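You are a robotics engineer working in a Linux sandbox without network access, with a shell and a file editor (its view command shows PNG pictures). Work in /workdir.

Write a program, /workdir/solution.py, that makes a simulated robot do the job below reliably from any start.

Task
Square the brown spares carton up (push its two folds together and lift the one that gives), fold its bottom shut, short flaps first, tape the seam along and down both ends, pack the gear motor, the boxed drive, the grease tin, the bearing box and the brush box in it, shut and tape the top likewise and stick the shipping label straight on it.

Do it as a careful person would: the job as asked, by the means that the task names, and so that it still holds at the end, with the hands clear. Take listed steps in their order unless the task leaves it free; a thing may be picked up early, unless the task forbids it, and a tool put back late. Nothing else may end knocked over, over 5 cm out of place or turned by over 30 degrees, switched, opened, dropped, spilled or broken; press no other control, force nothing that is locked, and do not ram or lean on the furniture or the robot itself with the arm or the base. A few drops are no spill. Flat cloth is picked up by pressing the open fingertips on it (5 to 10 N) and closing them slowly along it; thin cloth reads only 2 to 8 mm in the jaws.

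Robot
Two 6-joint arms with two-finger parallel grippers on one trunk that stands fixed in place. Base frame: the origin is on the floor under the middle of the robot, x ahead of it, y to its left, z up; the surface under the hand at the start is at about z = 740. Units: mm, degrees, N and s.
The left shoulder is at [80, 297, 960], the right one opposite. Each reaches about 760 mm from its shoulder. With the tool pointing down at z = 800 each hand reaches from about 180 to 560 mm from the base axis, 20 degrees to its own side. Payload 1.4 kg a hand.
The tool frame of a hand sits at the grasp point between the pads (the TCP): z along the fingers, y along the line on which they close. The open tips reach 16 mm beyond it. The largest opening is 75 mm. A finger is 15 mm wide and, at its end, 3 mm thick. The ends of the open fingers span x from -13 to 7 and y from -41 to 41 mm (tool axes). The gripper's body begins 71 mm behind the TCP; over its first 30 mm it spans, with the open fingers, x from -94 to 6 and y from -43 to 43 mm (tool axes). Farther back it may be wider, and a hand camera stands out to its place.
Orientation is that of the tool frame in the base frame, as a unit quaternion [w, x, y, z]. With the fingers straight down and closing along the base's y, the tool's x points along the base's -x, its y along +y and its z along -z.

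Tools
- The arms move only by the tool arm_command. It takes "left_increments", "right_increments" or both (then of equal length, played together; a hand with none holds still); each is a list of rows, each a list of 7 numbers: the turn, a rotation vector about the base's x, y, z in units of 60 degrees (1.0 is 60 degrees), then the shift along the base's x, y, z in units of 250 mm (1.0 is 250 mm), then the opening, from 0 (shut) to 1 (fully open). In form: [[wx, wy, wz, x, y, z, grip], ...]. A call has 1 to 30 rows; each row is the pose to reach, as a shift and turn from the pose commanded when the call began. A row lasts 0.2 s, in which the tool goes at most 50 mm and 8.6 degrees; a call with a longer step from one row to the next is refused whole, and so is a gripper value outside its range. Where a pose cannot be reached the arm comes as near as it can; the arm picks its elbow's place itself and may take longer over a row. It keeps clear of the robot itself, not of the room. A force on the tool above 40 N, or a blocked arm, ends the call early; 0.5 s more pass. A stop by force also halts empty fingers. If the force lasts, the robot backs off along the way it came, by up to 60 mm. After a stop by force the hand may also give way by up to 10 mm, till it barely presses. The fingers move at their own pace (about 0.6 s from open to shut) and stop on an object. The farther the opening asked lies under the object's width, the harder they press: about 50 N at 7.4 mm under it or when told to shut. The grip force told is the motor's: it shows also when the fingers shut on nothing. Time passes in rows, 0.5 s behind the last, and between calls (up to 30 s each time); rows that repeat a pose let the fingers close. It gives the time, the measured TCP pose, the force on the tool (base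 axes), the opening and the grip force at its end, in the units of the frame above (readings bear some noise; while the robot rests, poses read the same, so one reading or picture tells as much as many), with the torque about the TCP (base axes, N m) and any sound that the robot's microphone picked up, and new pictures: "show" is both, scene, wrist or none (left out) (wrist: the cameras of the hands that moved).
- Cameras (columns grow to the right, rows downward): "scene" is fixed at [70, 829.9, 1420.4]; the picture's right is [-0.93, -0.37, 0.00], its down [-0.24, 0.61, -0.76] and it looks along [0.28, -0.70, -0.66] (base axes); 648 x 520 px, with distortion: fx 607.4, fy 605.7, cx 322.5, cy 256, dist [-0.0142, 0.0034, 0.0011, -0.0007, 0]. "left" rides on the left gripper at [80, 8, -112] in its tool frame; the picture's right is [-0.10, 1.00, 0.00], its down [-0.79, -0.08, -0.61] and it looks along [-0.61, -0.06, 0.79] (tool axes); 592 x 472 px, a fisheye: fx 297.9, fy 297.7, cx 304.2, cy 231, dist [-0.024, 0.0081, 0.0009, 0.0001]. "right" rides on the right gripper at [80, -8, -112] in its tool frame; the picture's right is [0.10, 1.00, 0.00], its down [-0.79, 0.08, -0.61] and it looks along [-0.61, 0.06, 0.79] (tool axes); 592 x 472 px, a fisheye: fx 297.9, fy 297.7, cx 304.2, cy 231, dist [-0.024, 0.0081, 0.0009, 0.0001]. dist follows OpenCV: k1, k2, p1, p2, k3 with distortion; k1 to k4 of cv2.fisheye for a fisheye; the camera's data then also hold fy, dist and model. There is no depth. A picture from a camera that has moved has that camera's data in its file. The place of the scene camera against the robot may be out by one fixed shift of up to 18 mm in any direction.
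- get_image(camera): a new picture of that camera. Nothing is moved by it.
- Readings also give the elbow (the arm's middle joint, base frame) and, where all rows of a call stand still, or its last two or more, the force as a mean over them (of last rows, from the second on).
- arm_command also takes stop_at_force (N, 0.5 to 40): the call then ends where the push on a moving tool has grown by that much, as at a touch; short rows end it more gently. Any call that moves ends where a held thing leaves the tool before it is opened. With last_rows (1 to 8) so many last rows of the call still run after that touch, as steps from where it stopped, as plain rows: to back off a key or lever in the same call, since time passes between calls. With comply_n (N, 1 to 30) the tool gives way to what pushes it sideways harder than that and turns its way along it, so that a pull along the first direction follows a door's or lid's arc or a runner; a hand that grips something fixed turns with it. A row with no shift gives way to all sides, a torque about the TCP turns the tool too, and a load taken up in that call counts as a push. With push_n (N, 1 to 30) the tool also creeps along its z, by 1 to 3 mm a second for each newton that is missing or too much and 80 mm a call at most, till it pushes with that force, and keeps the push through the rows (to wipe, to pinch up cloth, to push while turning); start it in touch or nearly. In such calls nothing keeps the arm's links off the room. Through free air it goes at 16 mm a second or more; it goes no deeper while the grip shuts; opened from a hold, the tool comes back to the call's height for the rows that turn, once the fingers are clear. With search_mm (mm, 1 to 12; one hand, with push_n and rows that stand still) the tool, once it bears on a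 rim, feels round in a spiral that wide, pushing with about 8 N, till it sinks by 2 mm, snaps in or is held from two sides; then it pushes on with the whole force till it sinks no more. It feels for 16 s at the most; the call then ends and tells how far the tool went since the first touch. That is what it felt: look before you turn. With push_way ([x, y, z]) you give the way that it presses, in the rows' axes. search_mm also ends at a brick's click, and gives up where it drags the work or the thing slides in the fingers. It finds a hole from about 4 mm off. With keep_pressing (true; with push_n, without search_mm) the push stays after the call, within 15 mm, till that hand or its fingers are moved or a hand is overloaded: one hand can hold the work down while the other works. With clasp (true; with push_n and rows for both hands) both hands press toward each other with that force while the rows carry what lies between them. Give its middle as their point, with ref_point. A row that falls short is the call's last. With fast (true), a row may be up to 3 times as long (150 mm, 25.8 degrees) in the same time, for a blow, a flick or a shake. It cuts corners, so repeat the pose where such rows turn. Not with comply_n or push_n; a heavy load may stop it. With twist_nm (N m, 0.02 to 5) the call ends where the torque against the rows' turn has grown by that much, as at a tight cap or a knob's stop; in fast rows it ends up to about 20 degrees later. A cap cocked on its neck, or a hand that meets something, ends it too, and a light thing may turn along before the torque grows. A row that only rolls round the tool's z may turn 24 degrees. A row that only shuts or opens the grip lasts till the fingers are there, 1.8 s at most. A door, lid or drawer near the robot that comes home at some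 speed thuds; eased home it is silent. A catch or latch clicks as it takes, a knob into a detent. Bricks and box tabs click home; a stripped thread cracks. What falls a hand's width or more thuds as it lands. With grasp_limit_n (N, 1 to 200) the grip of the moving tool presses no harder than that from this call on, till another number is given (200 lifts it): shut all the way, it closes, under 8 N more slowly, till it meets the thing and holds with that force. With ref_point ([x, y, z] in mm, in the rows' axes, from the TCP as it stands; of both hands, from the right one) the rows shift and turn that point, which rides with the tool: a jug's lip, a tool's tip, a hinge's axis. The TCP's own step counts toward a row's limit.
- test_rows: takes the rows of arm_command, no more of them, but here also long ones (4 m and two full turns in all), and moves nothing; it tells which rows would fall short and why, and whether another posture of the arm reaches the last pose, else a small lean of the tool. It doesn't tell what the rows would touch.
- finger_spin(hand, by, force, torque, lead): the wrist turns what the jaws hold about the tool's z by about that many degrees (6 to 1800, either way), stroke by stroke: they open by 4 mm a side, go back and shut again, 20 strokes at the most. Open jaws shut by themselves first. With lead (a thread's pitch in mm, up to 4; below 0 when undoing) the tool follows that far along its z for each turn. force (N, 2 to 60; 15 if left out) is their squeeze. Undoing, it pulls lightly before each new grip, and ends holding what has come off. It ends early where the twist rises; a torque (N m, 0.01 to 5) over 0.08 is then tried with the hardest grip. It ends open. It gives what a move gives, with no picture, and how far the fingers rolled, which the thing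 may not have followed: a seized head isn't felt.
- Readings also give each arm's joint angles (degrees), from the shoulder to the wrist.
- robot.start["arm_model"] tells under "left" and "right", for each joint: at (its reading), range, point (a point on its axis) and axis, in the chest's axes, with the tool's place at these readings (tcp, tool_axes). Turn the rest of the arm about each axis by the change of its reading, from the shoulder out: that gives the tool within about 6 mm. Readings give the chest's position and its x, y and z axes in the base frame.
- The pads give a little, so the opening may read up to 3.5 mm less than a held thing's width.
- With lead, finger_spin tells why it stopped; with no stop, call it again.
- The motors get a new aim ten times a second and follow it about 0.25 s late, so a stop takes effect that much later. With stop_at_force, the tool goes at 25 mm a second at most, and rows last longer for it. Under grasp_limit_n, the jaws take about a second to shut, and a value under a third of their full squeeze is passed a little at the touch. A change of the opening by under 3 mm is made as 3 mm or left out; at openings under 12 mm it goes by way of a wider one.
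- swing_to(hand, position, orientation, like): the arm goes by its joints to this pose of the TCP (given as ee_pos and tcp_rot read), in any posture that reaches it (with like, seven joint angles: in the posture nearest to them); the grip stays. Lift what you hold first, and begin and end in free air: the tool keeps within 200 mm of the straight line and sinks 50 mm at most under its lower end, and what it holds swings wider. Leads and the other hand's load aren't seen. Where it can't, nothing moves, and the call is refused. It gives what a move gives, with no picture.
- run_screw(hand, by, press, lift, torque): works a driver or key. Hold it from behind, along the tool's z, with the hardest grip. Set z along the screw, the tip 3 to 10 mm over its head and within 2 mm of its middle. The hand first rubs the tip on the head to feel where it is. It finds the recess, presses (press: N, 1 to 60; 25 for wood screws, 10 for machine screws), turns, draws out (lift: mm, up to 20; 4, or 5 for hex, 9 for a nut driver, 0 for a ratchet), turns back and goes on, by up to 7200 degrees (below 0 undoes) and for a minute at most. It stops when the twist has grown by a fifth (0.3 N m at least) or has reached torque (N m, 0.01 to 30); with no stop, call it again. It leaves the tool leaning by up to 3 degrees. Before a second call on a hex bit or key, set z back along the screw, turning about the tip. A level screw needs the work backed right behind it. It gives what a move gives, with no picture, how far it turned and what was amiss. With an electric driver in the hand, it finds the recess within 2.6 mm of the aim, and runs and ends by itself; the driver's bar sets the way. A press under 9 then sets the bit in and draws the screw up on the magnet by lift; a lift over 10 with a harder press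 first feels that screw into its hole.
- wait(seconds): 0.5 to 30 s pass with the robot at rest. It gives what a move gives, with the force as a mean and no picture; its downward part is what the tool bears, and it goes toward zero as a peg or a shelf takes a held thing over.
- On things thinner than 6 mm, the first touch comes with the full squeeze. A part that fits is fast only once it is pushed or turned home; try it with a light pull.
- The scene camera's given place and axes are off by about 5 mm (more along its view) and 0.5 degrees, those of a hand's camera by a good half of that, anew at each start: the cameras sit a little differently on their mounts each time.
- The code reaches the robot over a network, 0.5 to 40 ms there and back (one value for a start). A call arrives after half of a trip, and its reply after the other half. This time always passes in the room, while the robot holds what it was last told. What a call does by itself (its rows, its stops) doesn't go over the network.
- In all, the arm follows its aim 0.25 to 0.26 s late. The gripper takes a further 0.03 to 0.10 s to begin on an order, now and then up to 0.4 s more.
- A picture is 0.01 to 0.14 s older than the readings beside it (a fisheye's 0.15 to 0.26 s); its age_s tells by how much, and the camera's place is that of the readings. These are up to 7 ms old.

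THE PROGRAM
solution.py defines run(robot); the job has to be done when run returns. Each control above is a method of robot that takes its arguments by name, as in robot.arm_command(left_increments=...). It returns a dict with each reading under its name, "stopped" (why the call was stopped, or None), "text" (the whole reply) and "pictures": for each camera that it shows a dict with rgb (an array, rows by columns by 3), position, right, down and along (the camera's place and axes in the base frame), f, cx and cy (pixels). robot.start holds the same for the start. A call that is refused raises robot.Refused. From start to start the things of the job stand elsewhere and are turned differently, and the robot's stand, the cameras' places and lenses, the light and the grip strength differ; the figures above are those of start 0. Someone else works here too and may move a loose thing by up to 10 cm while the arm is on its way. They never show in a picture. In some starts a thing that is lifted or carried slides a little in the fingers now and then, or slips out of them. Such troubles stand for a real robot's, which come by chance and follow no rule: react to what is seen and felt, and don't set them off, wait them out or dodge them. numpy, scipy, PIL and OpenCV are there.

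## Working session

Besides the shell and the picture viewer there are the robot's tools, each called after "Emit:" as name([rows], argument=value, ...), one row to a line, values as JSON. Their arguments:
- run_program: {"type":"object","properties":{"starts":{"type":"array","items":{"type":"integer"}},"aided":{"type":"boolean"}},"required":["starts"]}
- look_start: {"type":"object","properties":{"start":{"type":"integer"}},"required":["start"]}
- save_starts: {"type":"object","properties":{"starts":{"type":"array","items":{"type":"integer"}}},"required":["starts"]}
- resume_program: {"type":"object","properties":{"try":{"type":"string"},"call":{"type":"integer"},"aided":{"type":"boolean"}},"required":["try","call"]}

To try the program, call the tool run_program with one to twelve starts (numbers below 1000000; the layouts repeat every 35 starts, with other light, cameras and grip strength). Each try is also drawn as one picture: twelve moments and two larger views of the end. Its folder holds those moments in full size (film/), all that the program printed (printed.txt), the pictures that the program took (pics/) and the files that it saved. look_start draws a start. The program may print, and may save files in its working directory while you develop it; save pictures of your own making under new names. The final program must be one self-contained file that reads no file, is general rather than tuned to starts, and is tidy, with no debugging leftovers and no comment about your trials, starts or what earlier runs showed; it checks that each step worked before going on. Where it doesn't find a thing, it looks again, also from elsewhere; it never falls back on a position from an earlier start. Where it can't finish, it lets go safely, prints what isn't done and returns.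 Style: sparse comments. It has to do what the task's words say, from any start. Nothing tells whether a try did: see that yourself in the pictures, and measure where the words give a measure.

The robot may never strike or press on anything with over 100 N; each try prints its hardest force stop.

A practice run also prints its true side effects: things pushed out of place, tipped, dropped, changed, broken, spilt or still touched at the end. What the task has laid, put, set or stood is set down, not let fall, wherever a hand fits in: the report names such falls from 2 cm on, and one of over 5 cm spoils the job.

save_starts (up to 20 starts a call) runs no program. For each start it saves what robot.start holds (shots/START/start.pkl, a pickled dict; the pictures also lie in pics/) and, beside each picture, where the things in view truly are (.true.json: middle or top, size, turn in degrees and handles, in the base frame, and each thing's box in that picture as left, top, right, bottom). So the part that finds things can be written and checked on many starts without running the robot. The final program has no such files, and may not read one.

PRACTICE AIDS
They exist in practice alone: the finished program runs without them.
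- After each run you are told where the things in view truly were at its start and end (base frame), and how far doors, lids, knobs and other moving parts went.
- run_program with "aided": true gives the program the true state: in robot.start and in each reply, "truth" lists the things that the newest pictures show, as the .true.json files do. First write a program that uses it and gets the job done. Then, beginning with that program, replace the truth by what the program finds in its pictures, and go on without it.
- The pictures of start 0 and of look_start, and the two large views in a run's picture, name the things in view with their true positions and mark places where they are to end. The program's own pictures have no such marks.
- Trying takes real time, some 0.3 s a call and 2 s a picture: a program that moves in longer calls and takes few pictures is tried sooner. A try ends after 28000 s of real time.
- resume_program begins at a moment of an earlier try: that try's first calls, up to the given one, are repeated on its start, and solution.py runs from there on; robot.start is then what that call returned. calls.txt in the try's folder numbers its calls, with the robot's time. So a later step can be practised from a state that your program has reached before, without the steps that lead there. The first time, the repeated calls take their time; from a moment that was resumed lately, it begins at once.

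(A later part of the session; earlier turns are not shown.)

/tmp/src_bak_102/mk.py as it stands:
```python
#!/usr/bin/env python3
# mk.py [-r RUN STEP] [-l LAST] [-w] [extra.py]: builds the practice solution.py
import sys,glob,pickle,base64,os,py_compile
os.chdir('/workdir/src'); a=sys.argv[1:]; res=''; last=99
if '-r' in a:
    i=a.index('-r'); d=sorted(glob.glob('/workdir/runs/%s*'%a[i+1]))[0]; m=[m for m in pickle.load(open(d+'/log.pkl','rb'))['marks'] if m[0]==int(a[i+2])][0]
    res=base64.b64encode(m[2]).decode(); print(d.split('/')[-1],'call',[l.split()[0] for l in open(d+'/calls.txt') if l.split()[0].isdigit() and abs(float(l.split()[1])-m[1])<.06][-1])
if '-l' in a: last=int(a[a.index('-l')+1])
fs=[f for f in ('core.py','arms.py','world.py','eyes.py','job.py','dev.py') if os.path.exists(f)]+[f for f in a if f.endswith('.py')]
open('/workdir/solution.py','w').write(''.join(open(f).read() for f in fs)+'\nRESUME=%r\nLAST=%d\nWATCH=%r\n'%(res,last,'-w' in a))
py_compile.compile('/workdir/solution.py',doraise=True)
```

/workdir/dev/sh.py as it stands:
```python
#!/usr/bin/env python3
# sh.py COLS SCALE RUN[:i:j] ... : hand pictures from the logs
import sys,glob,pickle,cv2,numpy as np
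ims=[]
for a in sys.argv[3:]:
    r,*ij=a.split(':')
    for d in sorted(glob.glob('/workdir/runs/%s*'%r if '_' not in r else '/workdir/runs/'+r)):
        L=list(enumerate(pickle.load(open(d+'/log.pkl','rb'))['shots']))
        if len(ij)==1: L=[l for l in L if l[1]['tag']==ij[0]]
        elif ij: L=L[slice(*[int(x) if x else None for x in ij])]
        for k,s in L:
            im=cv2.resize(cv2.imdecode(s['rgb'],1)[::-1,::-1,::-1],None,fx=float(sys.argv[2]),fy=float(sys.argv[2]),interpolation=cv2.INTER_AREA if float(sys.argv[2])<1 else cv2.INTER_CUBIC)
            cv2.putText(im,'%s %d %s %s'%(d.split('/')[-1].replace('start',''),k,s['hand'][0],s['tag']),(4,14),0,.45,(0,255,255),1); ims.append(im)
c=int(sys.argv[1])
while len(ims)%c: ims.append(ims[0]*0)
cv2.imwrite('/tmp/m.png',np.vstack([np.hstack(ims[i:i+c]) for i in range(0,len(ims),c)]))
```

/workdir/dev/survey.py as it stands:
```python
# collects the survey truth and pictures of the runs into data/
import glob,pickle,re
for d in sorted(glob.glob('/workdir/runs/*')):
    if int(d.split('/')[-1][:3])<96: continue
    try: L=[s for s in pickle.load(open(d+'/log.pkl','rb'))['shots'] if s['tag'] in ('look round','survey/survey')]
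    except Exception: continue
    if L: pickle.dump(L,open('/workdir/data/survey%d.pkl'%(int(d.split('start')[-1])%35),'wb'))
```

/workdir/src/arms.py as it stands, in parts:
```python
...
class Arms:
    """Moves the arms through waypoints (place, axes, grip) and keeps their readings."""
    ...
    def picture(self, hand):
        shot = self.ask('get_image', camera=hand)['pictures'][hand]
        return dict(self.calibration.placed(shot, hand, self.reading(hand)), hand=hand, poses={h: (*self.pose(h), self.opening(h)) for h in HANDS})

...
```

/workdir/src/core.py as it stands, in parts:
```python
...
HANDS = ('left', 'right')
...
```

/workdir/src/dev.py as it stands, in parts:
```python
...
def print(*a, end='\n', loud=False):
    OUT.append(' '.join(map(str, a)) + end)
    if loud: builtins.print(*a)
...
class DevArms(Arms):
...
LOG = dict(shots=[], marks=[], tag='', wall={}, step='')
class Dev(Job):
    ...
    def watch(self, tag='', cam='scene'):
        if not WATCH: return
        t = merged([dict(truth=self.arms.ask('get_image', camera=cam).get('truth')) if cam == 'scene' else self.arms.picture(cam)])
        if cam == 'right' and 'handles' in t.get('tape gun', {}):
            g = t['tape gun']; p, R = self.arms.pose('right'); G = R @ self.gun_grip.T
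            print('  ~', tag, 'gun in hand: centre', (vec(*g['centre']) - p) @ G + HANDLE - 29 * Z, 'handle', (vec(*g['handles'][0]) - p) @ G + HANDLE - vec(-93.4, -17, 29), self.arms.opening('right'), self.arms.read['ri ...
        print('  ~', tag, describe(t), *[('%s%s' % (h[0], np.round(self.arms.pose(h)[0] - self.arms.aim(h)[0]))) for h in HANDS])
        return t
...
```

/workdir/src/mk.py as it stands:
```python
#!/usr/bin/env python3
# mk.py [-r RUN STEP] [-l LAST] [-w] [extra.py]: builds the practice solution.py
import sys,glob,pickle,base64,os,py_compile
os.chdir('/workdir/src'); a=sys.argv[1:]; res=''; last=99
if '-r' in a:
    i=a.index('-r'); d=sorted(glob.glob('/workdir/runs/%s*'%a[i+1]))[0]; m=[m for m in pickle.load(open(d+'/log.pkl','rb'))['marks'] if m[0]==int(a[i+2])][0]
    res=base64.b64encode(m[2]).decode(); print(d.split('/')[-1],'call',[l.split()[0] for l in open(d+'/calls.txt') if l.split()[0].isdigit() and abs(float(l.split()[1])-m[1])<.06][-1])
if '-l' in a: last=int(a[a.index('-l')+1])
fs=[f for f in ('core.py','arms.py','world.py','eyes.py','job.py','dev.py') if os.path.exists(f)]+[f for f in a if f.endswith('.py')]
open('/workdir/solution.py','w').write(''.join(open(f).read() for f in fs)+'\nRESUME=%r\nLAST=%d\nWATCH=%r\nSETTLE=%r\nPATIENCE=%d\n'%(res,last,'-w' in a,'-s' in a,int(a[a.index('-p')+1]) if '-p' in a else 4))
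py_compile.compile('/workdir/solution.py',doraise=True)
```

```bash
cd /workdir; python3 dev/survey.py; for s in 15 25; do echo == $s; sed -n '1,/AGAIN/p' runs/106_start$s/log.txt | cut -c1-220; done; grep -h "opened" runs/10[2-6]*/log.txt | tr '\n' ';'; grep -h wall runs/106*/log.txt | grep cpu | head -4
```

```text
== 15
[0] look round t=0
  corner [ 236. -692.] flat(-12,-2,-1) tape(-17,-3,0) labe(-4,-6,-2) boxe(-5,2,-1) bear(-3,0,-1) brus(-5,-2,1) grea(-23,-4,0) gear(-24,-1,0)
[1] square the carton t=4
  slide [385.4 153.2   3.7  21.8  -5.5  25.7 -13.6] -19.8 from [417.5 -18.2] 14.8
    fit flat carton 0.85;  seen moved [ 4. -3.] 0 flat(-8,-4,-1) sh0 [] | c[426.  -4. 718.] az16 tip90 lean42 w[2.0] 
  dragged [array([  5.7, 131.1,  13.4]), array([  -4.3, -135.8,   13.1])]
    fit flat carton 0.95;  seen moved [  7. -24.] -1 flat(-7,-6,-1) sh0 [] | c[398. 148. 718.] az4 tip90 lean42 w[2.0] 
    fit flat carton 0.79;  seen moved [ 3. -0.] 0 flat(-4,-6,-2) sh0 [] | c[398. 148. 718.] az4 tip90 lean42 w[2.0] 
  dragged [array([  1.7, 126.4,  14.3]), array([  -5.9, -142.4,   12.2])]
    fit flat carton 0.94;  seen moved [  2. -13.] -1 flat(-7,-6,0) sh0 [] | c[395. 159. 718.] az4 tip90 lean42 w[2.0] 
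  square [19.3 -7.8] 6.3 [16.7 -5. ] 15.0
    fit flat carton 0.84;  seen moved [ 8. -7.] 1 flat(0,-12,0) sh0 [] | c[394. 149. 739.] az19 tip80 lean56 w[2.0] 
  opened 8 340.0 45.2
  ~ shifted c[400. 194. 756.] az17 tip77 lean43 w[2.0]  l[0. 0. 2.] r[1. 1. 2.]
  ~ over c[392. 192. 729.] az36 tip66 lean53 w[2.0]  l[ 1. -0. -3.] r[ 1. -1.  1.]
    fit tube 0.64;  seen moved [-20. 115.] -2 tube(-11,-36,2) sh24 [] | c[392. 192. 729.] az36 tip66 lean53 w[2.0] 
[2] stand the carton up t=79
  stand {'left': (array([34.6, -9.6]), np.float64(-7.1013336181640625)), 'right': (array([47.2,  0.1]), np.float64(15.015134349912813))}
AGAIN t=94 stand the carton up no flap between the fingers at 0.0 mm ['stand_up:1174', 'pinch:1183']
== 25
[0] look round t=0
  corner [ 188. -732.] flat(-7,5,1) tape(-4,8,3) labe(-11,8,0) boxe(-9,8,0) bear(-9,5,2) brus(-9,6,0) grea(-3,9,0) gear(2,2,0)
[1] square the carton t=5
  slide [328.7 195.4   6.1  -0.6  -5.4  30.1   3.9] -14.7 from [360.  -48.5] 2.6
    fit flat carton 0.85;  seen moved [ 5. -5.] 0 flat(-2,1,0) sh0 [] | c[382. -44. 707.] az-17 tip110 lean42 w[2.0] 
  dragged [array([ 43.3, 129.1,  11.6]), array([  52.5, -135.6,   15.5])]
    fit flat carton 0.88;  seen moved [ 14. -22.] 3 flat(-4,0,0) sh0 [] | c[345. 186. 718.] az8 tip91 lean42 w[2.0] 
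    fit flat carton 0.78;  seen moved [4. 3.] 0 flat(0,2,0) sh0 [] | c[345. 186. 718.] az8 tip91 lean42 w[2.0] 
  dragged [array([ 44.6, 128.1,  10.9]), array([  47.3, -142.7,   13.5])]
    fit flat carton 0.89;  seen moved [  7. -11.] 1 flat(-4,0,0) sh0 [] | c[338. 197. 718.] az7 tip90 lean42 w[2.0] 
  square [ 1.9 -6.2] 13.5 [19. -5.] 15.0
    fit flat carton 0.75;  seen moved [3. 4.] 0 flat(0,5,0) sh0 [] | c[338. 187. 739.] az22 tip80 lean56 w[2.0] 
  opened 8 394.4 72.5
  ~ shifted c[337. 294. 756.] az22 tip77 lean43 w[2.0]  l[-0.  1.  2.] r[ 1. -0.  3.]
  ~ over c[330. 291. 729.] az40 tip66 lean53 w[2.0]  l[ 0. -2. -1.] r[ 0. -1.  1.]
    fit tube 0.52;  UNSEEN moved [0. 0.] 0 tube(15,-200,0) sh0 [] | c[335. 296. 742.] az10 tip89 lean56 w[2.0] 
    fit tube 0.47;  UNSEEN moved [0. 0.] 0 tube(15,-200,0) sh0 [] | c[335. 296. 742.] az10 tip89 lean56 w[2.0] 
    fit tube 0.31;  UNSEEN moved [0. 0.] 0 tube(17,-201,-1) sh0 [] | c[333. 298. 735.] az24 tip80 lean57 w[2.0] 
AGAIN t=91 square the carton the carton is not as it should be ['square:1149', 'see_carton:1017']
  opened 8 379.4 25.8;  opened 8 388.4 26.3;  opened 8 381.9 22.9;  opened 8 379.4 26.1;  opened 8 381.4 24.2;  opened 8 387.0 26.4;  opened 8 392.8 26.9;  opened 8 386.6 27.2;  opened 8 388.7 25.9;  opened 8 340.0 45.2;  opened 8 383.3 24.0;  opened 8 388.8 24.3;  opened 8 385.9 25.6;  opened 8 383.0 28.3;  opened 8 385.5 24.1;  opened 8 384.5 26.6;  opened 8 391.1 25.5;  opened 8 383.7 0.3;  opened 6 383.8 0.3;  opened 10 383.8 24.4;  opened 8 384.1 23.4;  opened 8 394.4 72.5;wall {'arm_command': 1357, 'get_image': 154, 'wait': 38} cpu 81
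wall {'arm_command': 175, 'get_image': 85, 'wait': 7} cpu 25
wall {'arm_command': 1154, 'get_image': 153, 'wait': 40} cpu 82
wall {'arm_command': 1132, 'get_image': 150, 'wait': 38, 'swing_to': 1} cpu 85
```

```bash
cd /workdir; for s in 16 19 21 20; do echo == $s; sed -n '/\[18\]/,/\[23\]/p' runs/106_start$s/log.txt | cut -c1-250 | sed 's/tip180 lean-\?0//; s/bb=[0-9]* //; s/fb=[0-9]* //;s/rb=[0-9]* //;s/lb=[0-9]* //; s/fit carton//' | head -24; done
```

```text
== 16
[18] fold the short top flaps t=635
  fork [28.5  0.9  0.8] 12.8
  ~ over c[385.  -2. 792.] az90  w[88.7] lt=129 rt=128 l[  5. -16.   5.] r[ 9. 17.  9.]
     0.98;  seen moved [-1. -1.] 0 cart(3,1,0) sh1 [77.  0. 77. -1.] | c[385.  -2. 792.] az90  w[88.7] lt=76 rt=75
[19] turn the carton t=665
  turn 13.2 left 62.2
     0.98;  seen moved [-0. -6.] -2 cart(7,4,0) sh1 [77. -1. 78. -1.] | c[398. -10. 792.] az-30  w[88.7] lt=76 rt=75
[20] make the gun ready t=685
[21] start a long top flap t=685
  start [30.8 13.3] 9.5
  bend [52. 90.] 21.1
  ~ wedged c[398. -10. 792.] az-30  w[88.7] lt=98 rt=98 l[-0. -1.  1.] r[2. 1. 9.]
  ~ started c[398. -10. 792.] az-30  w[88.7] ft=26 lt=98 rt=98 l[-0.  1.  2.] r[2. 1. 9.]
  ~ bent c[399. -11. 792.] az-30  w[88.7] bt=-7 ft=55 lt=88 rt=86 l[-1.  1.  4.] r[1. 1. 1.]
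     0.98;  seen moved [ 1. -4.] 0 cart(6,2,0) sh1 [83. 26. 86. -3.] | c[400. -13. 792.] az-30  w[88.7] ft=25 lt=86 rt=81
[22] fold the long top flaps t=716
  fork [15.1 14.4  0.4] 12.8
   >> 730 stopped in row 3 (right hand): the force on the tool passed its limit at 43 N (the readings are from after the stop); the commanded pose is now the measured one
AGAIN t=730 fold the long top flaps stopped in row 3 (right hand): the force on the tool passed its limit at 43 N (the readings are from after the ['fold_long:1312', 'fold_pair:1254', 'track:368']
     0.97;  seen moved [20. 18.] -10 cart(6,1,0) sh2 [82. 25. 87.  0.] | c[420.   7. 792.] az-39  w[88.7] ft=25 lt=86 rt=81
  fork [12.5 29.  -0. ] 11.5
   >> 750 stopped in row 6 (right hand): the force on the tool passed its limit at 41 N (the readings are from after the stop); the commanded pose is now the measured one
AGAIN t=750 fold the long top flaps stopped in row 6 (right hand): the force on the tool passed its limit at 41 N (the readings are from after the ['fold_long:1312', 'fold_pair:1254', 'track:368']
     0.97;  seen moved [28. 26.] -18 cart(2,1,-1) sh2 [82. 24. 87.  2.] | c[452.  33. 792.] az123  w[88.3] ft=25 lt=87 rt=80
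== 19
[18] fold the short top flaps t=623
  fork [27.8  0.3  0.2] 12.9
  ~ over c[381.  14. 792.] az92  w[88.0] lt=130 rt=127 l[  0. -15.   6.] r[ 6. 17.  7.]
     0.96;  seen moved [-1.  0.] 0 cart(3,-9,-2) sh2 [ 78.  -0. 100.  -2.] | c[381.  14. 792.] az92  w[88.0] lt=77 rt=75
[19] turn the carton t=652
  turn 13.3 left 62.2
     0.98;  seen moved [-3. -9.] -2 cart(7,-8,-2) sh2 [77. -2. 78. -1.] | c[394.   7. 792.] az-27  w[88.0] lt=77 rt=75
[20] make the gun ready t=671
[21] start a long top flap t=671
  start [30.8 13.3] 9.5
  bend [52. 90.] 17.2
  ~ wedged c[394.   7. 792.] az-27  w[88.0] lt=91 rt=98 l[-1.  2.  1.] r[5. 1. 9.]
  ~ started c[394.   6. 792.] az-27  w[88.0] ft=26 lt=91 rt=98 l[0. 3. 3.] r[4. 1. 9.]
  ~ bent c[396.   5. 792.] az-27  w[88.0] bt=-7 ft=55 lt=88 rt=86 l[1. 1. 6.] r[0. 2. 0.]
     0.97;  seen moved [ 4. -2.] 1 cart(9,-7,-2) sh2 [81. 26. 87. -4.] | c[396.   4. 792.] az-27  w[88.0] ft=25 lt=87 rt=79
[22] fold the long top flaps t=703
  fork [14.9 14.  -0. ] 12.9
   >> 714 stopped in row 5 (right hand): the force on the tool passed its limit at 42 N (the readings are from after the stop); the commanded pose is now the measured one
AGAIN t=714 fold the long top flaps stopped in row 5 (right hand): the force on the tool passed its limit at 42 N (the readings are from after the ['fold_long:1312', 'fold_pair:1254', 'track:368']
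     0.96;  seen moved [  1. -23.] -21 cart(5,-9,-2) sh2 [81. 25. 88.  0.] | c[400. -17. 792.] az132  w[88.1] ft=24 lt=87 rt=80
  fork [14.8 27.7 28.9] 5.2
  ~ over c[403. -19. 792.] az132  w[88.1] ft=24 lt=94 rt=92 l[ -8. -10.   6.] r[8. 7. 4.]
     0.96;  seen moved [ 4. -1.] 0 cart(6,-8,-2) sh2 [81. 25. 88.  0.] | c[403. -19. 792.] az132  w[88.1] ft=24 lt=87 rt=79
  fork [13.8 27.8 30. ] 5.3
== 21
[18] fold the short top flaps t=585
  fork [29.6  0.   0.2] 12.8
  ~ over c[379.   2. 792.] az91  w[89.2] lt=127 rt=124 l[  3. -16.   7.] r[ 5. 17.  6.]
     0.96;  seen moved [-2.  0.] 0 cart(4,-2,-1) sh1 [77.  1. 94. -1.] | c[379.   2. 792.] az91  w[89.2] lt=75 rt=73
[19] turn the carton t=614
  turn 13.2 left 62.3
     0.98;  seen moved [-3. -5.] -2 cart(9,2,-1) sh1 [75. -0. 77. -2.] | c[393.  -7. 792.] az-29  w[89.2] lt=75 rt=73
[20] make the gun ready t=634
[21] start a long top flap t=634
  start [30.8 13.3] 9.5
  bend [52. 90.] 18.6
  ~ wedged c[393.  -6. 792.] az-29  w[89.2] lt=97 rt=97 l[ 0. -1.  1.] r[2. 2. 8.]
  ~ started c[393.  -6. 792.] az-29  w[89.2] ft=25 lt=97 rt=97 l[ 0. -1.  4.] r[2. 2. 8.]
  ~ bent c[393.  -7. 792.] az-29  w[89.1] bt=-8 ft=54 lt=88 rt=86 l[-0. -3.  6.] r[ 1.  2. -0.]
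     0.96;  seen moved [ 2. -2.] 0 cart(11,1,-1) sh1 [97. 25. 84. -4.] | c[394.  -8. 792.] az-29  w[89.1] ft=24 lt=85 rt=81
[22] fold the long top flaps t=665
  fork [14.6 15.   0.1] 12.8
   >> 678 stopped in row 4 (right hand): the force on the tool passed its limit at 40 N (the readings are from after the stop); the commanded pose is now the measured one
AGAIN t=678 fold the long top flaps stopped in row 4 (right hand): the force on the tool passed its limit at 40 N (the readings are from after the ['fold_long:1312', 'fold_pair:1254', 'track:368']
     0.97;  seen moved [20. 15.] -8 cart(10,-1,-1) sh1 [82. 25. 85.  3.] | c[414.   9. 792.] az-37  w[88.8] bt=4 ft=24 lt=86 rt=81
  fork [11.9 27.4  0.8] 11.5
  ~ over c[441.  32. 792.] az126  w[87.9] bt=13 ft=83 lt=89 rt=89 l[140.   1.  33.] r[-74.   3. -11.]
     0.97;  seen moved [13. 20.] 0 cart(10,-2,-2) sh2 [86. 48. 88.  4.] | c[427.  29. 792.] az-37  w[87.9] bt=5 ft=46 lt=88 rt=85
  fork [13.7 30.  -0.1] 11.5
== 20
[18] fold the short top flaps t=581
  fork [27.4  0.9  0.7] 12.9
  ~ over c[394.  -9. 792.] az90  w[90.5] lt=126 rt=128 l[  9. -17.   7.] r[ 6. 17.  6.]
     0.96;  seen moved [-0. -1.] 0 cart(-8,5,1) sh-0 [76.  1. 88. -1.] | c[394. -10. 792.] az90  w[90.5] lt=75 rt=76
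[19] turn the carton t=608
  turn 13.2 left 61.1
     0.97;  seen moved [-3. -9.] -2 cart(-3,9,1) sh-1 [78. -1. 76. -1.] | c[405. -18. 792.] az-31  w[90.5] lt=75 rt=76
[20] make the gun ready t=628
[21] start a long top flap t=628
  start [30.8 13.3] 9.5
  bend [52. 90.] 18.3
  ~ wedged c[405. -18. 792.] az-31  w[90.5] lt=98 rt=98 l[1. 0. 2.] r[4. 2. 9.]
  ~ started c[405. -18. 792.] az-31  w[90.5] ft=26 lt=98 rt=98 l[-0. -0.  4.] r[3. 2. 9.]
  ~ bent c[407. -20. 792.] az-32  w[90.5] bt=-8 ft=55 lt=87 rt=87 l[-0. -1.  6.] r[-0.  1.  1.]
     0.96;  seen moved [ 3. -3.] -1 cart(-3,8,1) sh-0 [86. 25. 82. -4.] | c[407. -20. 792.] az-31  w[90.5] ft=24 lt=82 rt=85
[22] fold the long top flaps t=659
  fork [12.9 14.9 -0.2] 12.6
  ~ over c[409. -20. 792.] az-40  w[90.5] bt=90 ft=90 lt=90 rt=90 l[ 63. -10.  27.] r[ 1. 15. 16.]
     0.97;  seen moved [ 1. -1.] -8 cart(-3,7,1) sh-0 [88. 50. 87. 50.] | c[409. -20. 792.] az-40  w[90.5] bt=49 ft=49 lt=87 rt=87
[23] tape the top t=686
```

```bash
cd /workdir/src; cat > /tmp/x1.py <<'E'

_track = Arms.track
def track(self, goals, **k):
    try: return _track(self, goals, **k)
    finally:
        LOG['job'].watch('track'); print('     F', self.read['left_contact_force'], self.read['right_contact_force'])
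        for h in HANDS: LOG['tag'] = 'fold'; self.picture(h)
DevArms.track = track
E
./mk.py -r 106_start16 22 -l 23 -w -p 0 /tmp/x1.py
```

```text
106_start16 call 399
```

```bash
cd /workdir; for s in 14 18 22 24; do echo == $s; sed -n '/\[13\]/,/\[18\]/p' runs/106_start$s/log.txt | grep -v "fit carton" | sed 's/ \[.pack:.*//; s/{.tilt.: 0}//; s/\(plan [a-z]* [-0-9.]* \[[^]]*\]\).*/\1/' | cut -c1-150 | grep -v "^  lifted\|^  down"; done | sed -n 1,175p
```

```text
== 14
[13] pack the gear motor t=402
  plan right -3.1 [ 12.2  26.4  11.1   8.3 960. ]
  spot moved [ 7. -1.] 5 gear(-9,-3,0)
  spot moved [1. 2.] 1 gear(-9,-1,1)
     gear motor [ 24. -39.  27.] -179.0 plan [ 35. -55.] 
[14] pack the boxed drive t=434
  plan left -3.6 [ 6.3 23.9 11.3 13.7  9.2]
  spot moved [1. 6.] -1 boxe(-7,5,-1)
  spot moved [1. 2.] 1 boxe(-6,7,0)
     boxed drive [28. 51. 23.] 180.0 plan [31. 58.] 
[15] pack the grease tin t=466
  plan right -8.5 [12.6 14.5  6.5  8.1  5. ]
    find grease tin 0.95 0.00;  spot moved [13.  2.] 0 grea(25,-49,0)
    find grease tin 0.94 0.30;  spot moved [-41.  75.] 0 grea(2,-6,0)
AGAIN t=474 pack the grease tin the grease tin is not where it was
     boxed drive [28. 51. 23.] 180.0 plan [31. 58.] 
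    find grease tin 0.97 0.17;  spot moved [ 1. -6.] 0 grea(3,-12,0)
  plan right -8.7 [24.2 20.2  6.5 14.4  5. ]
    find grease tin 0.96 0.00;  spot moved [-2.  8.] 0 grea(1,-4,0)
    find grease tin 0.58 0.00;  UNSPOTTED moved [0. 0.] 0 grea(1,-4,0)
AGAIN t=499 pack the grease tin the grease tin is not where it was
     boxed drive [28. 51. 23.] 180.0 plan [30. 60.] 
    find grease tin 0.97 0.11;  spot moved [-3. -4.] 0 grea(-2,-8,0)
  plan right -8.7 [26.  16.5  6.6  8.4  5.1]
    find grease tin 0.95 0.00;  spot moved [3. 5.] 0 grea(1,-3,0)
    find grease tin 0.96 0.00;  spot moved [-0.  0.] 0 grea(1,-3,0)
     grease tin [-30. -69.  27.] -32.0 plan [-31. -76.] 
[16] pack the bearing box t=548
  plan left -7.7 [14.  20.7  8.6 22.5  5. ]
  spot moved [2. 5.] 1 bear(-6,4,1)
  spot moved [3. 0.] -1 bear(-3,4,0)
     bearing box [-27.  62.  21.] -88.0 plan [-32.  67.] 
[17] pack the brush box t=584
  plan left -2.5 [32.5 20.1 11.  30.7  5.1]
  spot moved [ 4. 14.] -1 brus(-3,12,1)
  spot moved [ 1. -5.] -1 brus(-3,7,0)
     brush box [-27.   1.  15.] -180.0 plan [-31.   7.] 
[18] fold the short top flaps t=614
== 18
[13] pack the gear motor t=411
  plan right -3.3 [  9.6  25.3  11.2   9.7 960. ]
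  spot moved [ 13. -11.] 0 gear(13,-9,2)
  spot moved [2. 7.] 0 gear(15,-2,2)
     gear motor [ 21. -58.  27.] -2.0 plan [ 35. -54.] 
[14] pack the boxed drive t=445
  plan left -3.4 [21.7 26.2 11.  13.9  9.8]
  spot moved [3. 4.] 1 boxe(-7,12,1)
  spot moved [-1.  3.] 1 boxe(-8,15,2)
     boxed drive [30. 43. 23.] 174.0 plan [34. 57.] 
[15] pack the grease tin t=476
  plan right -32.3 [-16.4   7.9   6.6   8.2   5. ]
  relay 8.0 [330.    3.   -0.2]
    find grease tin 0.97 0.10;  spot moved [ 29. -13.] 0 grea(25,-2,0)
AGAIN t=484 pack the grease tin the grease tin is not where it was
     boxed drive [30. 43. 23.] 174.0 plan [36. 51.] 
    find grease tin 0.97 0.04;  spot moved [-13.  10.] 0 grea(12,8,0)
  plan right -38.5 [-23.2  16.1   6.8   6.4   4.5]
  relay 7.8 [330.1   1.1   0.2]
    find grease tin 0.97 0.09;  spot moved [15. -2.] 0 grea(27,6,0)
    find grease tin 0.86 0.14;  spot moved [-4. -3.] 0 grea(23,3,0)
  plan right -8.6 [16.9 15.6  6.7  8.4  5. ]
    find grease tin 0.18 0.00;  UNSPOTTED moved [0. 0.] 0 grea(28,3,0)
AGAIN t=525 pack the grease tin the grease tin is not where it was
     boxed drive [30. 43. 23.] 174.0 plan [37. 52.] 
    find grease tin 0.96 0.01;  spot moved [-20.  -1.] 0 grea(8,2,0)
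  plan right -8.9 [20.2 15.6  6.4  7.9  4.9]
    find grease tin 0.95 0.00;  spot moved [2. 1.] 0 grea(10,3,0)
    find grease tin 0.95 0.00;  spot moved [0. 2.] 0 grea(10,6,0)
     grease tin [-26. -63.  27.] -165.0 plan [-32. -76.] 
[16] pack the bearing box t=576
  plan left -10.4 [ 3.2 21.7  9.6 28.1  4.2]
  spot moved [ 2. 17.] 1 bear(-10,23,1)
  spot moved [ 6. -9.] -1 bear(-4,14,1)
AGAIN t=587 pack the bearing box the fingers have met the bearing box
     grease tin [-26. -63.  27.] -165.0 plan [-33. -78.] 
  spot moved [-6. 14.] 1 bear(-10,27,2)
  plan left -8.1 [ 5.9  9.5  9.5 22.2  4.7]
  spot moved [  1. -10.] 0 bear(-9,17,2)
AGAIN t=608 pack the bearing box the fingers have met the bearing box
     grease tin [-26. -63.  27.] -165.0 plan [-34. -77.] 
  spot moved [-0. 13.] 0 bear(-9,30,2)
  plan left -7.3 [ 6.   7.3  9.5 15.2  5. ]
  spot moved [ 7. -7.] 0 bear(-2,23,1)
AGAIN t=629 pack the bearing box the fingers have met the bearing box
     grease tin [-26. -63.  27.] -165.0 plan [-33. -76.] 
  spot moved [-6.  2.] 0 bear(-8,25,1)
  plan left -9.0 [ 5.1 13.1  9.3 22.   4.7]
  spot moved [  1. -13.] 0 bear(-6,12,1)
AGAIN t=651 pack the bearing box the fingers have met the bearing box
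FAILED pack the bearing box out of patience ['attempt:1822', 'note:1943']
offsets [-0.7 -1.2  0.5  0.5  1.6 -0.2  0.1  1.3 -0.6] [ 0.3 -0.  -0.5 -1.9 -0.8  0.6  1.4  0.7 -0.3]
wall {'arm_command': 876, 'get_image': 130, 'wait': 23} cpu 65
== 22
[13] pack the gear motor t=454
  plan right -3.7 [  6.8   5.1  13.9   6.6 960. ]
  spot moved [  2. -14.] -3 gear(-5,-12,-3)
  spot moved [ 1. -2.] 2 gear(-4,-14,-1)
     gear motor [ 23. -54.  27.] 11.0 plan [ 34. -54.] 
[14] pack the boxed drive t=486
  plan left -5.2 [ 6.  26.7 11.1 17.4 10.4]
  spot moved [18. -2.] -1 boxe(12,1,-2)
  spot moved [ 7. -6.] -1 boxe(19,-4,-3)
     boxed drive [23. 53. 23.] -177.0 plan [30. 55.] 
[15] pack the grease tin t=519
  plan right -12.5 [5.8 5.  3.  7.2 3.9]
  relay 9.0 [354.8   5.7   1.8]
  spot moved [ 12. -25.] 0 grea(-3,-22,0)
AGAIN t=527 pack the grease tin the grease tin is not where it was
     boxed drive [23. 53. 23.] -177.0 plan [29. 57.] 
    find grease tin 0.97 0.18;  spot moved [-10.  -0.] 0 grea(-13,-22,0)
  plan right -14.4 [2.7 5.2 4.2 6.1 5. ]
  relay 9.0 [354.8   5.7   1.8]
  spot moved [7. 2.] 0 grea(-5,-20,0)
  spot moved [1. 1.] 0 grea(-4,-19,0)
  plan right -10.5 [20.6  5.   4.4  5.9  4.7]
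    find grease tin 0.95 0.00;  spot moved [-9. -2.] 0 grea(-12,-13,0)
    find grease tin 0.96 0.00;  spot moved [1. 1.] 0 grea(-11,-11,0)
     grease tin [-28. -75.  27.] -126.0 plan [-28. -79.] 
[16] pack the bearing box t=593
  plan left -10.6 [26.4 17.3  5.2 23.1  4.7]
  spot moved [33. 70.] -1 bear(6,0,-1)
AGAIN t=600 pack the bearing box the bearing box is not where it was
     grease tin [-28. -75.  27.] -126.0 plan [-30. -80.] 
  spot moved [2. 1.] -1 bear(8,0,-2)
  plan left -10.7 [14.  23.6  5.  24.2  4.9]
  spot moved [ 4. -4.] -1 bear(12,-3,-3)
  spot moved [1. 0.] 1 bear(13,-3,-2)
     bearing box [-28.  62.  21.] 4.0 plan [-34.  67.] 
[17] pack the brush box t=643
  plan left -16.4 [ 1.   8.4  4.  21.7  4.9]
  relay 7.5 [353.9   4.    1.3]
    find brush box 0.66 0.00;  UNSPOTTED moved [0. 0.] 0 brus(-10,1,-6)
AGAIN t=651 pack the brush box the brush box is not where it was
     bearing box [-28.  62.  21.] 4.0 plan [-37.  65.] 
  spot moved [22. -4.] 4 brus(11,-3,-2)
  plan left -29.5 [-17.6  23.6  11.1  28.8   4.9]
  relay 6.8 [354.1   3.6 -30.6]
    find brush box 0.47 0.00;  UNSPOTTED moved [0. 0.] 0 brus(11,-3,-2)
AGAIN t=673 pack the brush box the brush box is not where it was
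     bearing box [-28.  62.  21.] 4.0 plan [-35.  66.] 
  spot moved [ 3. -0.] 0 brus(14,-3,-2)
  plan left -33.3 [-19.1  19.5  10.7  30.4   2.5]
  relay 5.6 [353.7   3.5 -29.8]
    find brush box 0.53 0.00;  UNSPOTTED moved [0. 0.] 0 brus(14,-3,-2)
AGAIN t=696 pack the brush box the brush box is not where it was
FAILED pack the brush box out of patience ['attempt:1822', 'note:1943']
offsets [ 1.6 -0.2 -0.3 -2.1  0.6 -3.9 -2.5 -0.2 -2.7] [-1.7 -0.2  0.2  2.5  1.1  3.4  0.1  0.1 -1.4]
wall {'arm_command': 935, 'get_image': 146, 'wait': 24, 'swing_to': 2} cpu 72
== 24
[13] pack the gear motor t=412
  plan right -3.0 [ 12.5  17.5  11.    6.6 960. ]
  spot moved [ 31. -19.] -179 gear(-4,-6,0)
AGAIN t=419 pack the gear motor the gear motor is not where it was
  spot moved [ 1. -4.] 0 gear(-3,-10,0)
  plan right -3.1 [  9.9  16.   11.    8.5 960. ]
  spot moved [ 7. 14.] 0 gear(4,3,0)
  spot moved [2. 2.] 1 gear(6,6,1)
     gear motor [ 23. -41.  27.] -179.0 plan [ 36. -55.] 
[14] pack the boxed drive t=464
  plan left -3.5 [ 9.6 18.5 11.1 12.6 12.7]
  spot moved [ 2. 10.] 1 boxe(-5,15,1)
  spot moved [-0.  1.] 0 boxe(-5,17,2)
     boxed drive [28. 53. 23.] -5.0 plan [32. 59.] 
[15] pack the grease tin t=497
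  plan right -37.9 [-22.5   8.7   6.6   7.4   4.8]
  relay -2.2 [354.4  -4.4  27.3]
    find grease tin 0.98 0.00;  spot moved [ 26. -16.] 0 grea(22,-12,0)
AGAIN t=505 pack the grease tin the grease tin is not where it was
     boxed drive [28. 53. 23.] -5.0 plan [31. 59.] 
    find grease tin 0.97 0.07;  spot moved [-3.  5.] 0 grea(19,-7,0)
  plan right -48.8 [-33.5   8.8   6.6   8.2   6.1]
  relay -9.3 [354.3  -4.3  -0.4]
    find grease tin 0.92 0.00;  spot moved [4. 4.] 0 grea(23,-3,0)
    find grease tin 0.86 0.03;  spot moved [ 0. -0.] 0 grea(23,-3,0)
```

```bash
cd /workdir; grep -H "out of reach.*row" runs/106*/log.txt | sed 's/runs.106_//; s/log.txt//; s/, approached as far as the arm can//' | cut -c1-200; sed -n '1469p;1477p;1547p' runs/106_start22/solution.py; for s in 22 23 24; do grep -B7 -m1 "out of reach.*row" runs/106_start$s/log.txt | head -7 | cut -c1-130; done; sed -n '/\[15\]/,$p' runs/106_start24/log.txt | grep -v "fit carton" | sed 's/ \[.pack:.*//; s/{.tilt.: 0}//; s/\(plan [a-z]* [-0-9.]* \[[^]]*\]\).*/\1/' | cut -c1-150 | tail -34; python3 dev/sh.py 4 .62 106_start18:-13:-12 106_start18:-5:-4 106_start18:-1: 106_start22:-1: 106_start22:-5:-4 106_start22:-9:-8  106_start24:-1: 106_start24:-2:-1
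```

```text
start17/:   >> 734 left hand out of reach: row 6 (row 6: the arm can't take that pose from this posture; short by 7.0 mm and 2.0 degrees)
start21/:   >> 796 right hand out of reach: row 6 (row 6: the arm would meet the other arm; short by 9.0 mm and 1.0 degrees)
start22/:   >> 336 right hand out of reach: row 14 (row 14: the arm would meet the other arm; short by 4.0 mm and 0.0 degrees)
start23/:   >> 322 right hand out of reach: row 14 (row 14: the arm would meet the other arm; short by 9.0 mm and 0.0 degrees)
start23/:   >> 874 left hand out of reach: row 5 (row 5: the arm would meet the other arm; short by 4.0 mm and 1.0 degrees)
start23/:   >> 876 left hand out of reach: row 1 (row 1: the arm would meet the other arm; short by 10.0 mm and 0.0 degrees)
start24/:   >> 298 right hand out of reach: row 15 (row 15: the arm would meet the other arm; short by 4.0 mm and 0.0 degrees)
            go((beyond, 13 if beyond == -158 else 0, 48), (beyond, -18, 48))
        go((-165, -40, 30), (-175, 0, 40), (-160, 45, 40), speed=60)
            arms.move({'left': [at(stops[1], grip), at(stops[1], grip, up=20)]}, speed=60)
  ~ pinned c[451.  78. 871.] az-20 tip0 lean0 w[90.0] bb=90 fb=90 lb=90 rb=90 l[ 69. -41.  91.] r[ 7.  1. 38.]
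  [-120   13   48    0    6] [-113.7   -3.1   14.2] [4.3 1.4 3.1]
  [-158  -18   48] [-159.7    0.7  -19.2] [4.3 1.4 3.1]
  [-131.5  -18.    48.     5. ] [-129.5   -2.8  -16.9] [4.3 1.4 3.1]
  [-131.5  -47.    48.     6. ] [-131.     5.3  -33. ] [2.8 0.1 3.1]
  [-131.5  -43.    26.     6. ] [-133.7    3.2  -42. ] [2.8 0.1 3.1]
  ~ cut c[452.  80. 871.] az-20 tip0 lean0 w[90.0] bb=90 fb=90 lb=90 l[ 70. -41.  91.] r[-38.  22. -51.]
  ~ pinned c[454.   3. 871.] az-23 tip0 lean0 w[90.2] bb=90 fb=90 lb=90 rb=90 l[ 69. -51.  96.] r[ 6.  1. 36.]
  [-120   13   48    0    6] [-114.    -4.4   13.7] [7.4 2.6 5.9]
  [-158  -18   48] [-160.5   -1.   -19.2] [7.4 2.6 5.9]
  [-131.5  -18.    48.     5. ] [-133.4   -1.2  -17.2] [7.4 2.6 5.9]
  [-131.5  -47.    48.     6. ] [-131.5    5.4  -34.4] [8.8 3.9 5.9]
  [-131.5  -43.    26.     6. ] [-133.7    7.1  -37.9] [8.8 3.9 5.9]
  ~ cut c[454.   3. 871.] az-23 tip0 lean-0 w[90.2] bb=90 fb=90 lb=90 rb=90 l[ 68. -50.  94.] r[-34.  20. -45.]
  ~ pinned c[456.   5. 871.] az-24 tip0 lean-0 w[90.8] bb=90 fb=90 lb=90 rb=90 l[ 67. -47.  94.] r[ 6.  1. 39.]
  [-120   13   48    0    6] [-114.1   -4.1   13.7] [-2.9  3.1  3.1]
  [-158  -18   48] [-159.5   -1.2  -19. ] [-2.9  3.1  3.1]
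  [-131.5  -18.    48.     5. ] [-134.8   -0.2  -18.3] [-2.9  3.1  3.1]
  [-131.5  -47.    48.     6. ] [-131.4    8.7  -32.1] [-0.5  5.3  3.1]
  [-131.5  -43.    26.     6. ] [-133.3    2.6  -45.3] [-0.5  5.3  3.1]
  ~ cut c[456.   5. 871.] az-24 tip0 lean-0 w[90.8] bb=90 fb=90 lb=90 rb=90 l[ 68. -46.  94.] r[-36.  22. -56.]
  down [-1.9  0.2  0.4]
  plan right -7.9 [27.2 13.3  7.7  6.3  5. ]
    find grease tin 0.96 0.00;  spot moved [-16.   2.] 0 grea(10,5,0)
    find grease tin 0.54 0.00;  UNSPOTTED moved [0. 0.] 0 grea(10,5,0)
AGAIN t=555 pack the grease tin the grease tin is not where it was
     boxed drive [28. 53. 23.] -5.0 plan [33. 58.] 
    find grease tin 0.97 0.00;  spot moved [ -9. -12.] 0 grea(1,-7,0)
  plan right -8.5 [38.6 11.4  7.5 13.6  5. ]
    find grease tin 0.49 0.00;  UNSPOTTED moved [0. 0.] 0 grea(1,-7,0)
AGAIN t=576 pack the grease tin the grease tin is not where it was
     boxed drive [29. 53. 23.] -5.0 plan [31. 59.] 
    find grease tin 0.97 0.07;  spot moved [ 4. -1.] 0 grea(6,-8,0)
  plan right -9.4 [35.5  8.   8.4 10.2  5. ]
    find grease tin 0.95 0.00;  spot moved [ 4. 14.] 0 grea(10,6,0)
    find grease tin 0.96 0.00;  spot moved [1. 1.] 0 grea(11,7,0)
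  lifted 48.9 [-1.8  0.8 -3.8]
  down [1.6 1.4 6.3]
     grease tin [-25. -56.  27.] -123.0 plan [-30. -68.] 
[16] pack the bearing box t=625
  plan left -9.5 [27.1  7.3  7.  24.1  4.9]
  spot moved [1. 5.] 0 bear(-7,9,1)
  spot moved [-0. -1.] 0 bear(-7,8,1)
  lifted 41.9 [-2.2  1.4 -4.2]
  down [-0.3 -2.5  1.8]
     bearing box [-31.  56.  21.] -180.0 plan [-34.  66.] 
[17] pack the brush box t=656
  plan left -29.7 [-19.7   5.2  10.9  33.1   5. ]
  relay 8.2 [353.1   0.9  -0.1]
  spot moved [-4.  7.] 1 brus(-13,12,3)
    find brush box 0.46 0.72;  spot moved [-60. -61.] 0 brus(-16,5,2)
AGAIN t=666 pack the brush box the brush box is not where it was
FAILED pack the brush box out of patience ['attempt:1822', 'note:1943']
offsets [-1.3  0.3  0.2  0.4  0.5 -1.8 -1.2 -0.9  0.7] [ 1.4 -0.1  0.2 -2.6  1.1 -1.8 -1.3  0.8 -0.9]
wall {'arm_command': 896, 'get_image': 128, 'wait': 25, 'swing_to': 2} cpu 69
```

View /tmp/m.png

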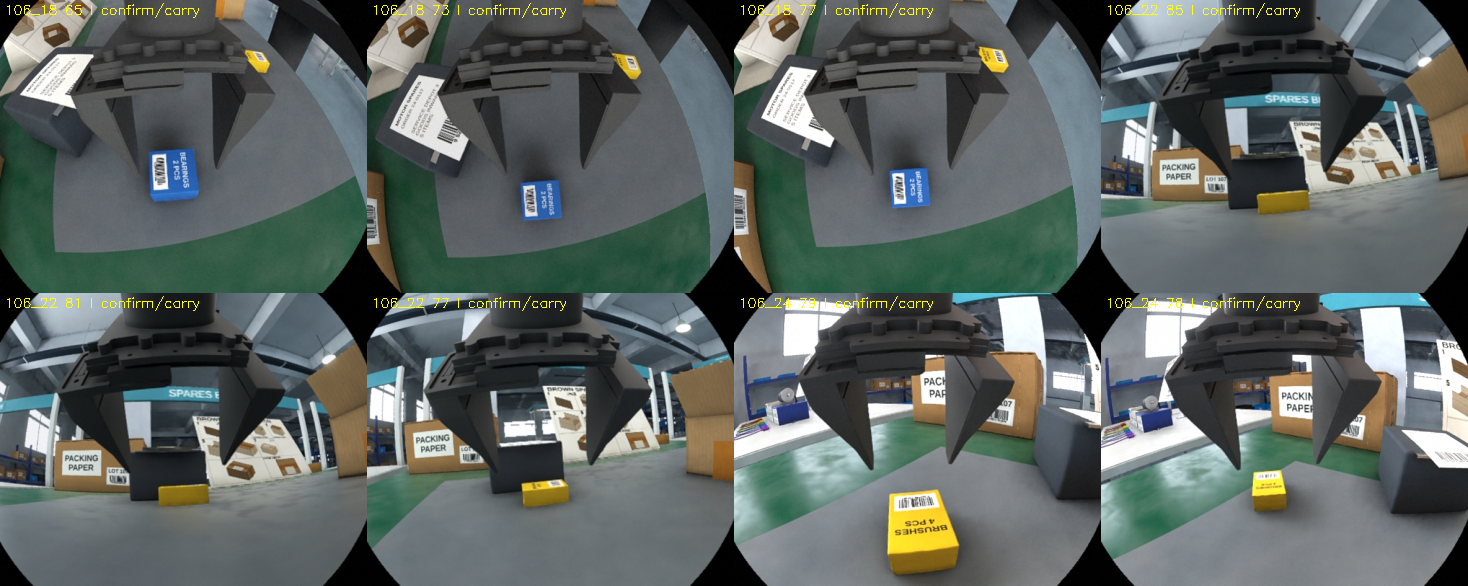

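```bash
cd /workdir; ls; wc -l src/*.py; ls runs | tail -5; cat /tmp/x1.py
```

```text
__pycache__
data
dev
pics
runs
shots
solution.py
src
start0
   227 src/arms.py
   226 src/core.py
   157 src/dev.py
   321 src/eyes.py
   942 src/job.py
    11 src/mk.py
   143 src/world.py
  2027 total
106_start21
106_start22
106_start23
106_start24
106_start25

_track = Arms.track
def track(self, goals, **k):
    try: return _track(self, goals, **k)
    finally:
        LOG['job'].watch('track'); print('     F', self.read['left_contact_force'], self.read['right_contact_force'])
        for h in HANDS: LOG['tag'] = 'fold'; self.picture(h)
DevArms.track = track
```

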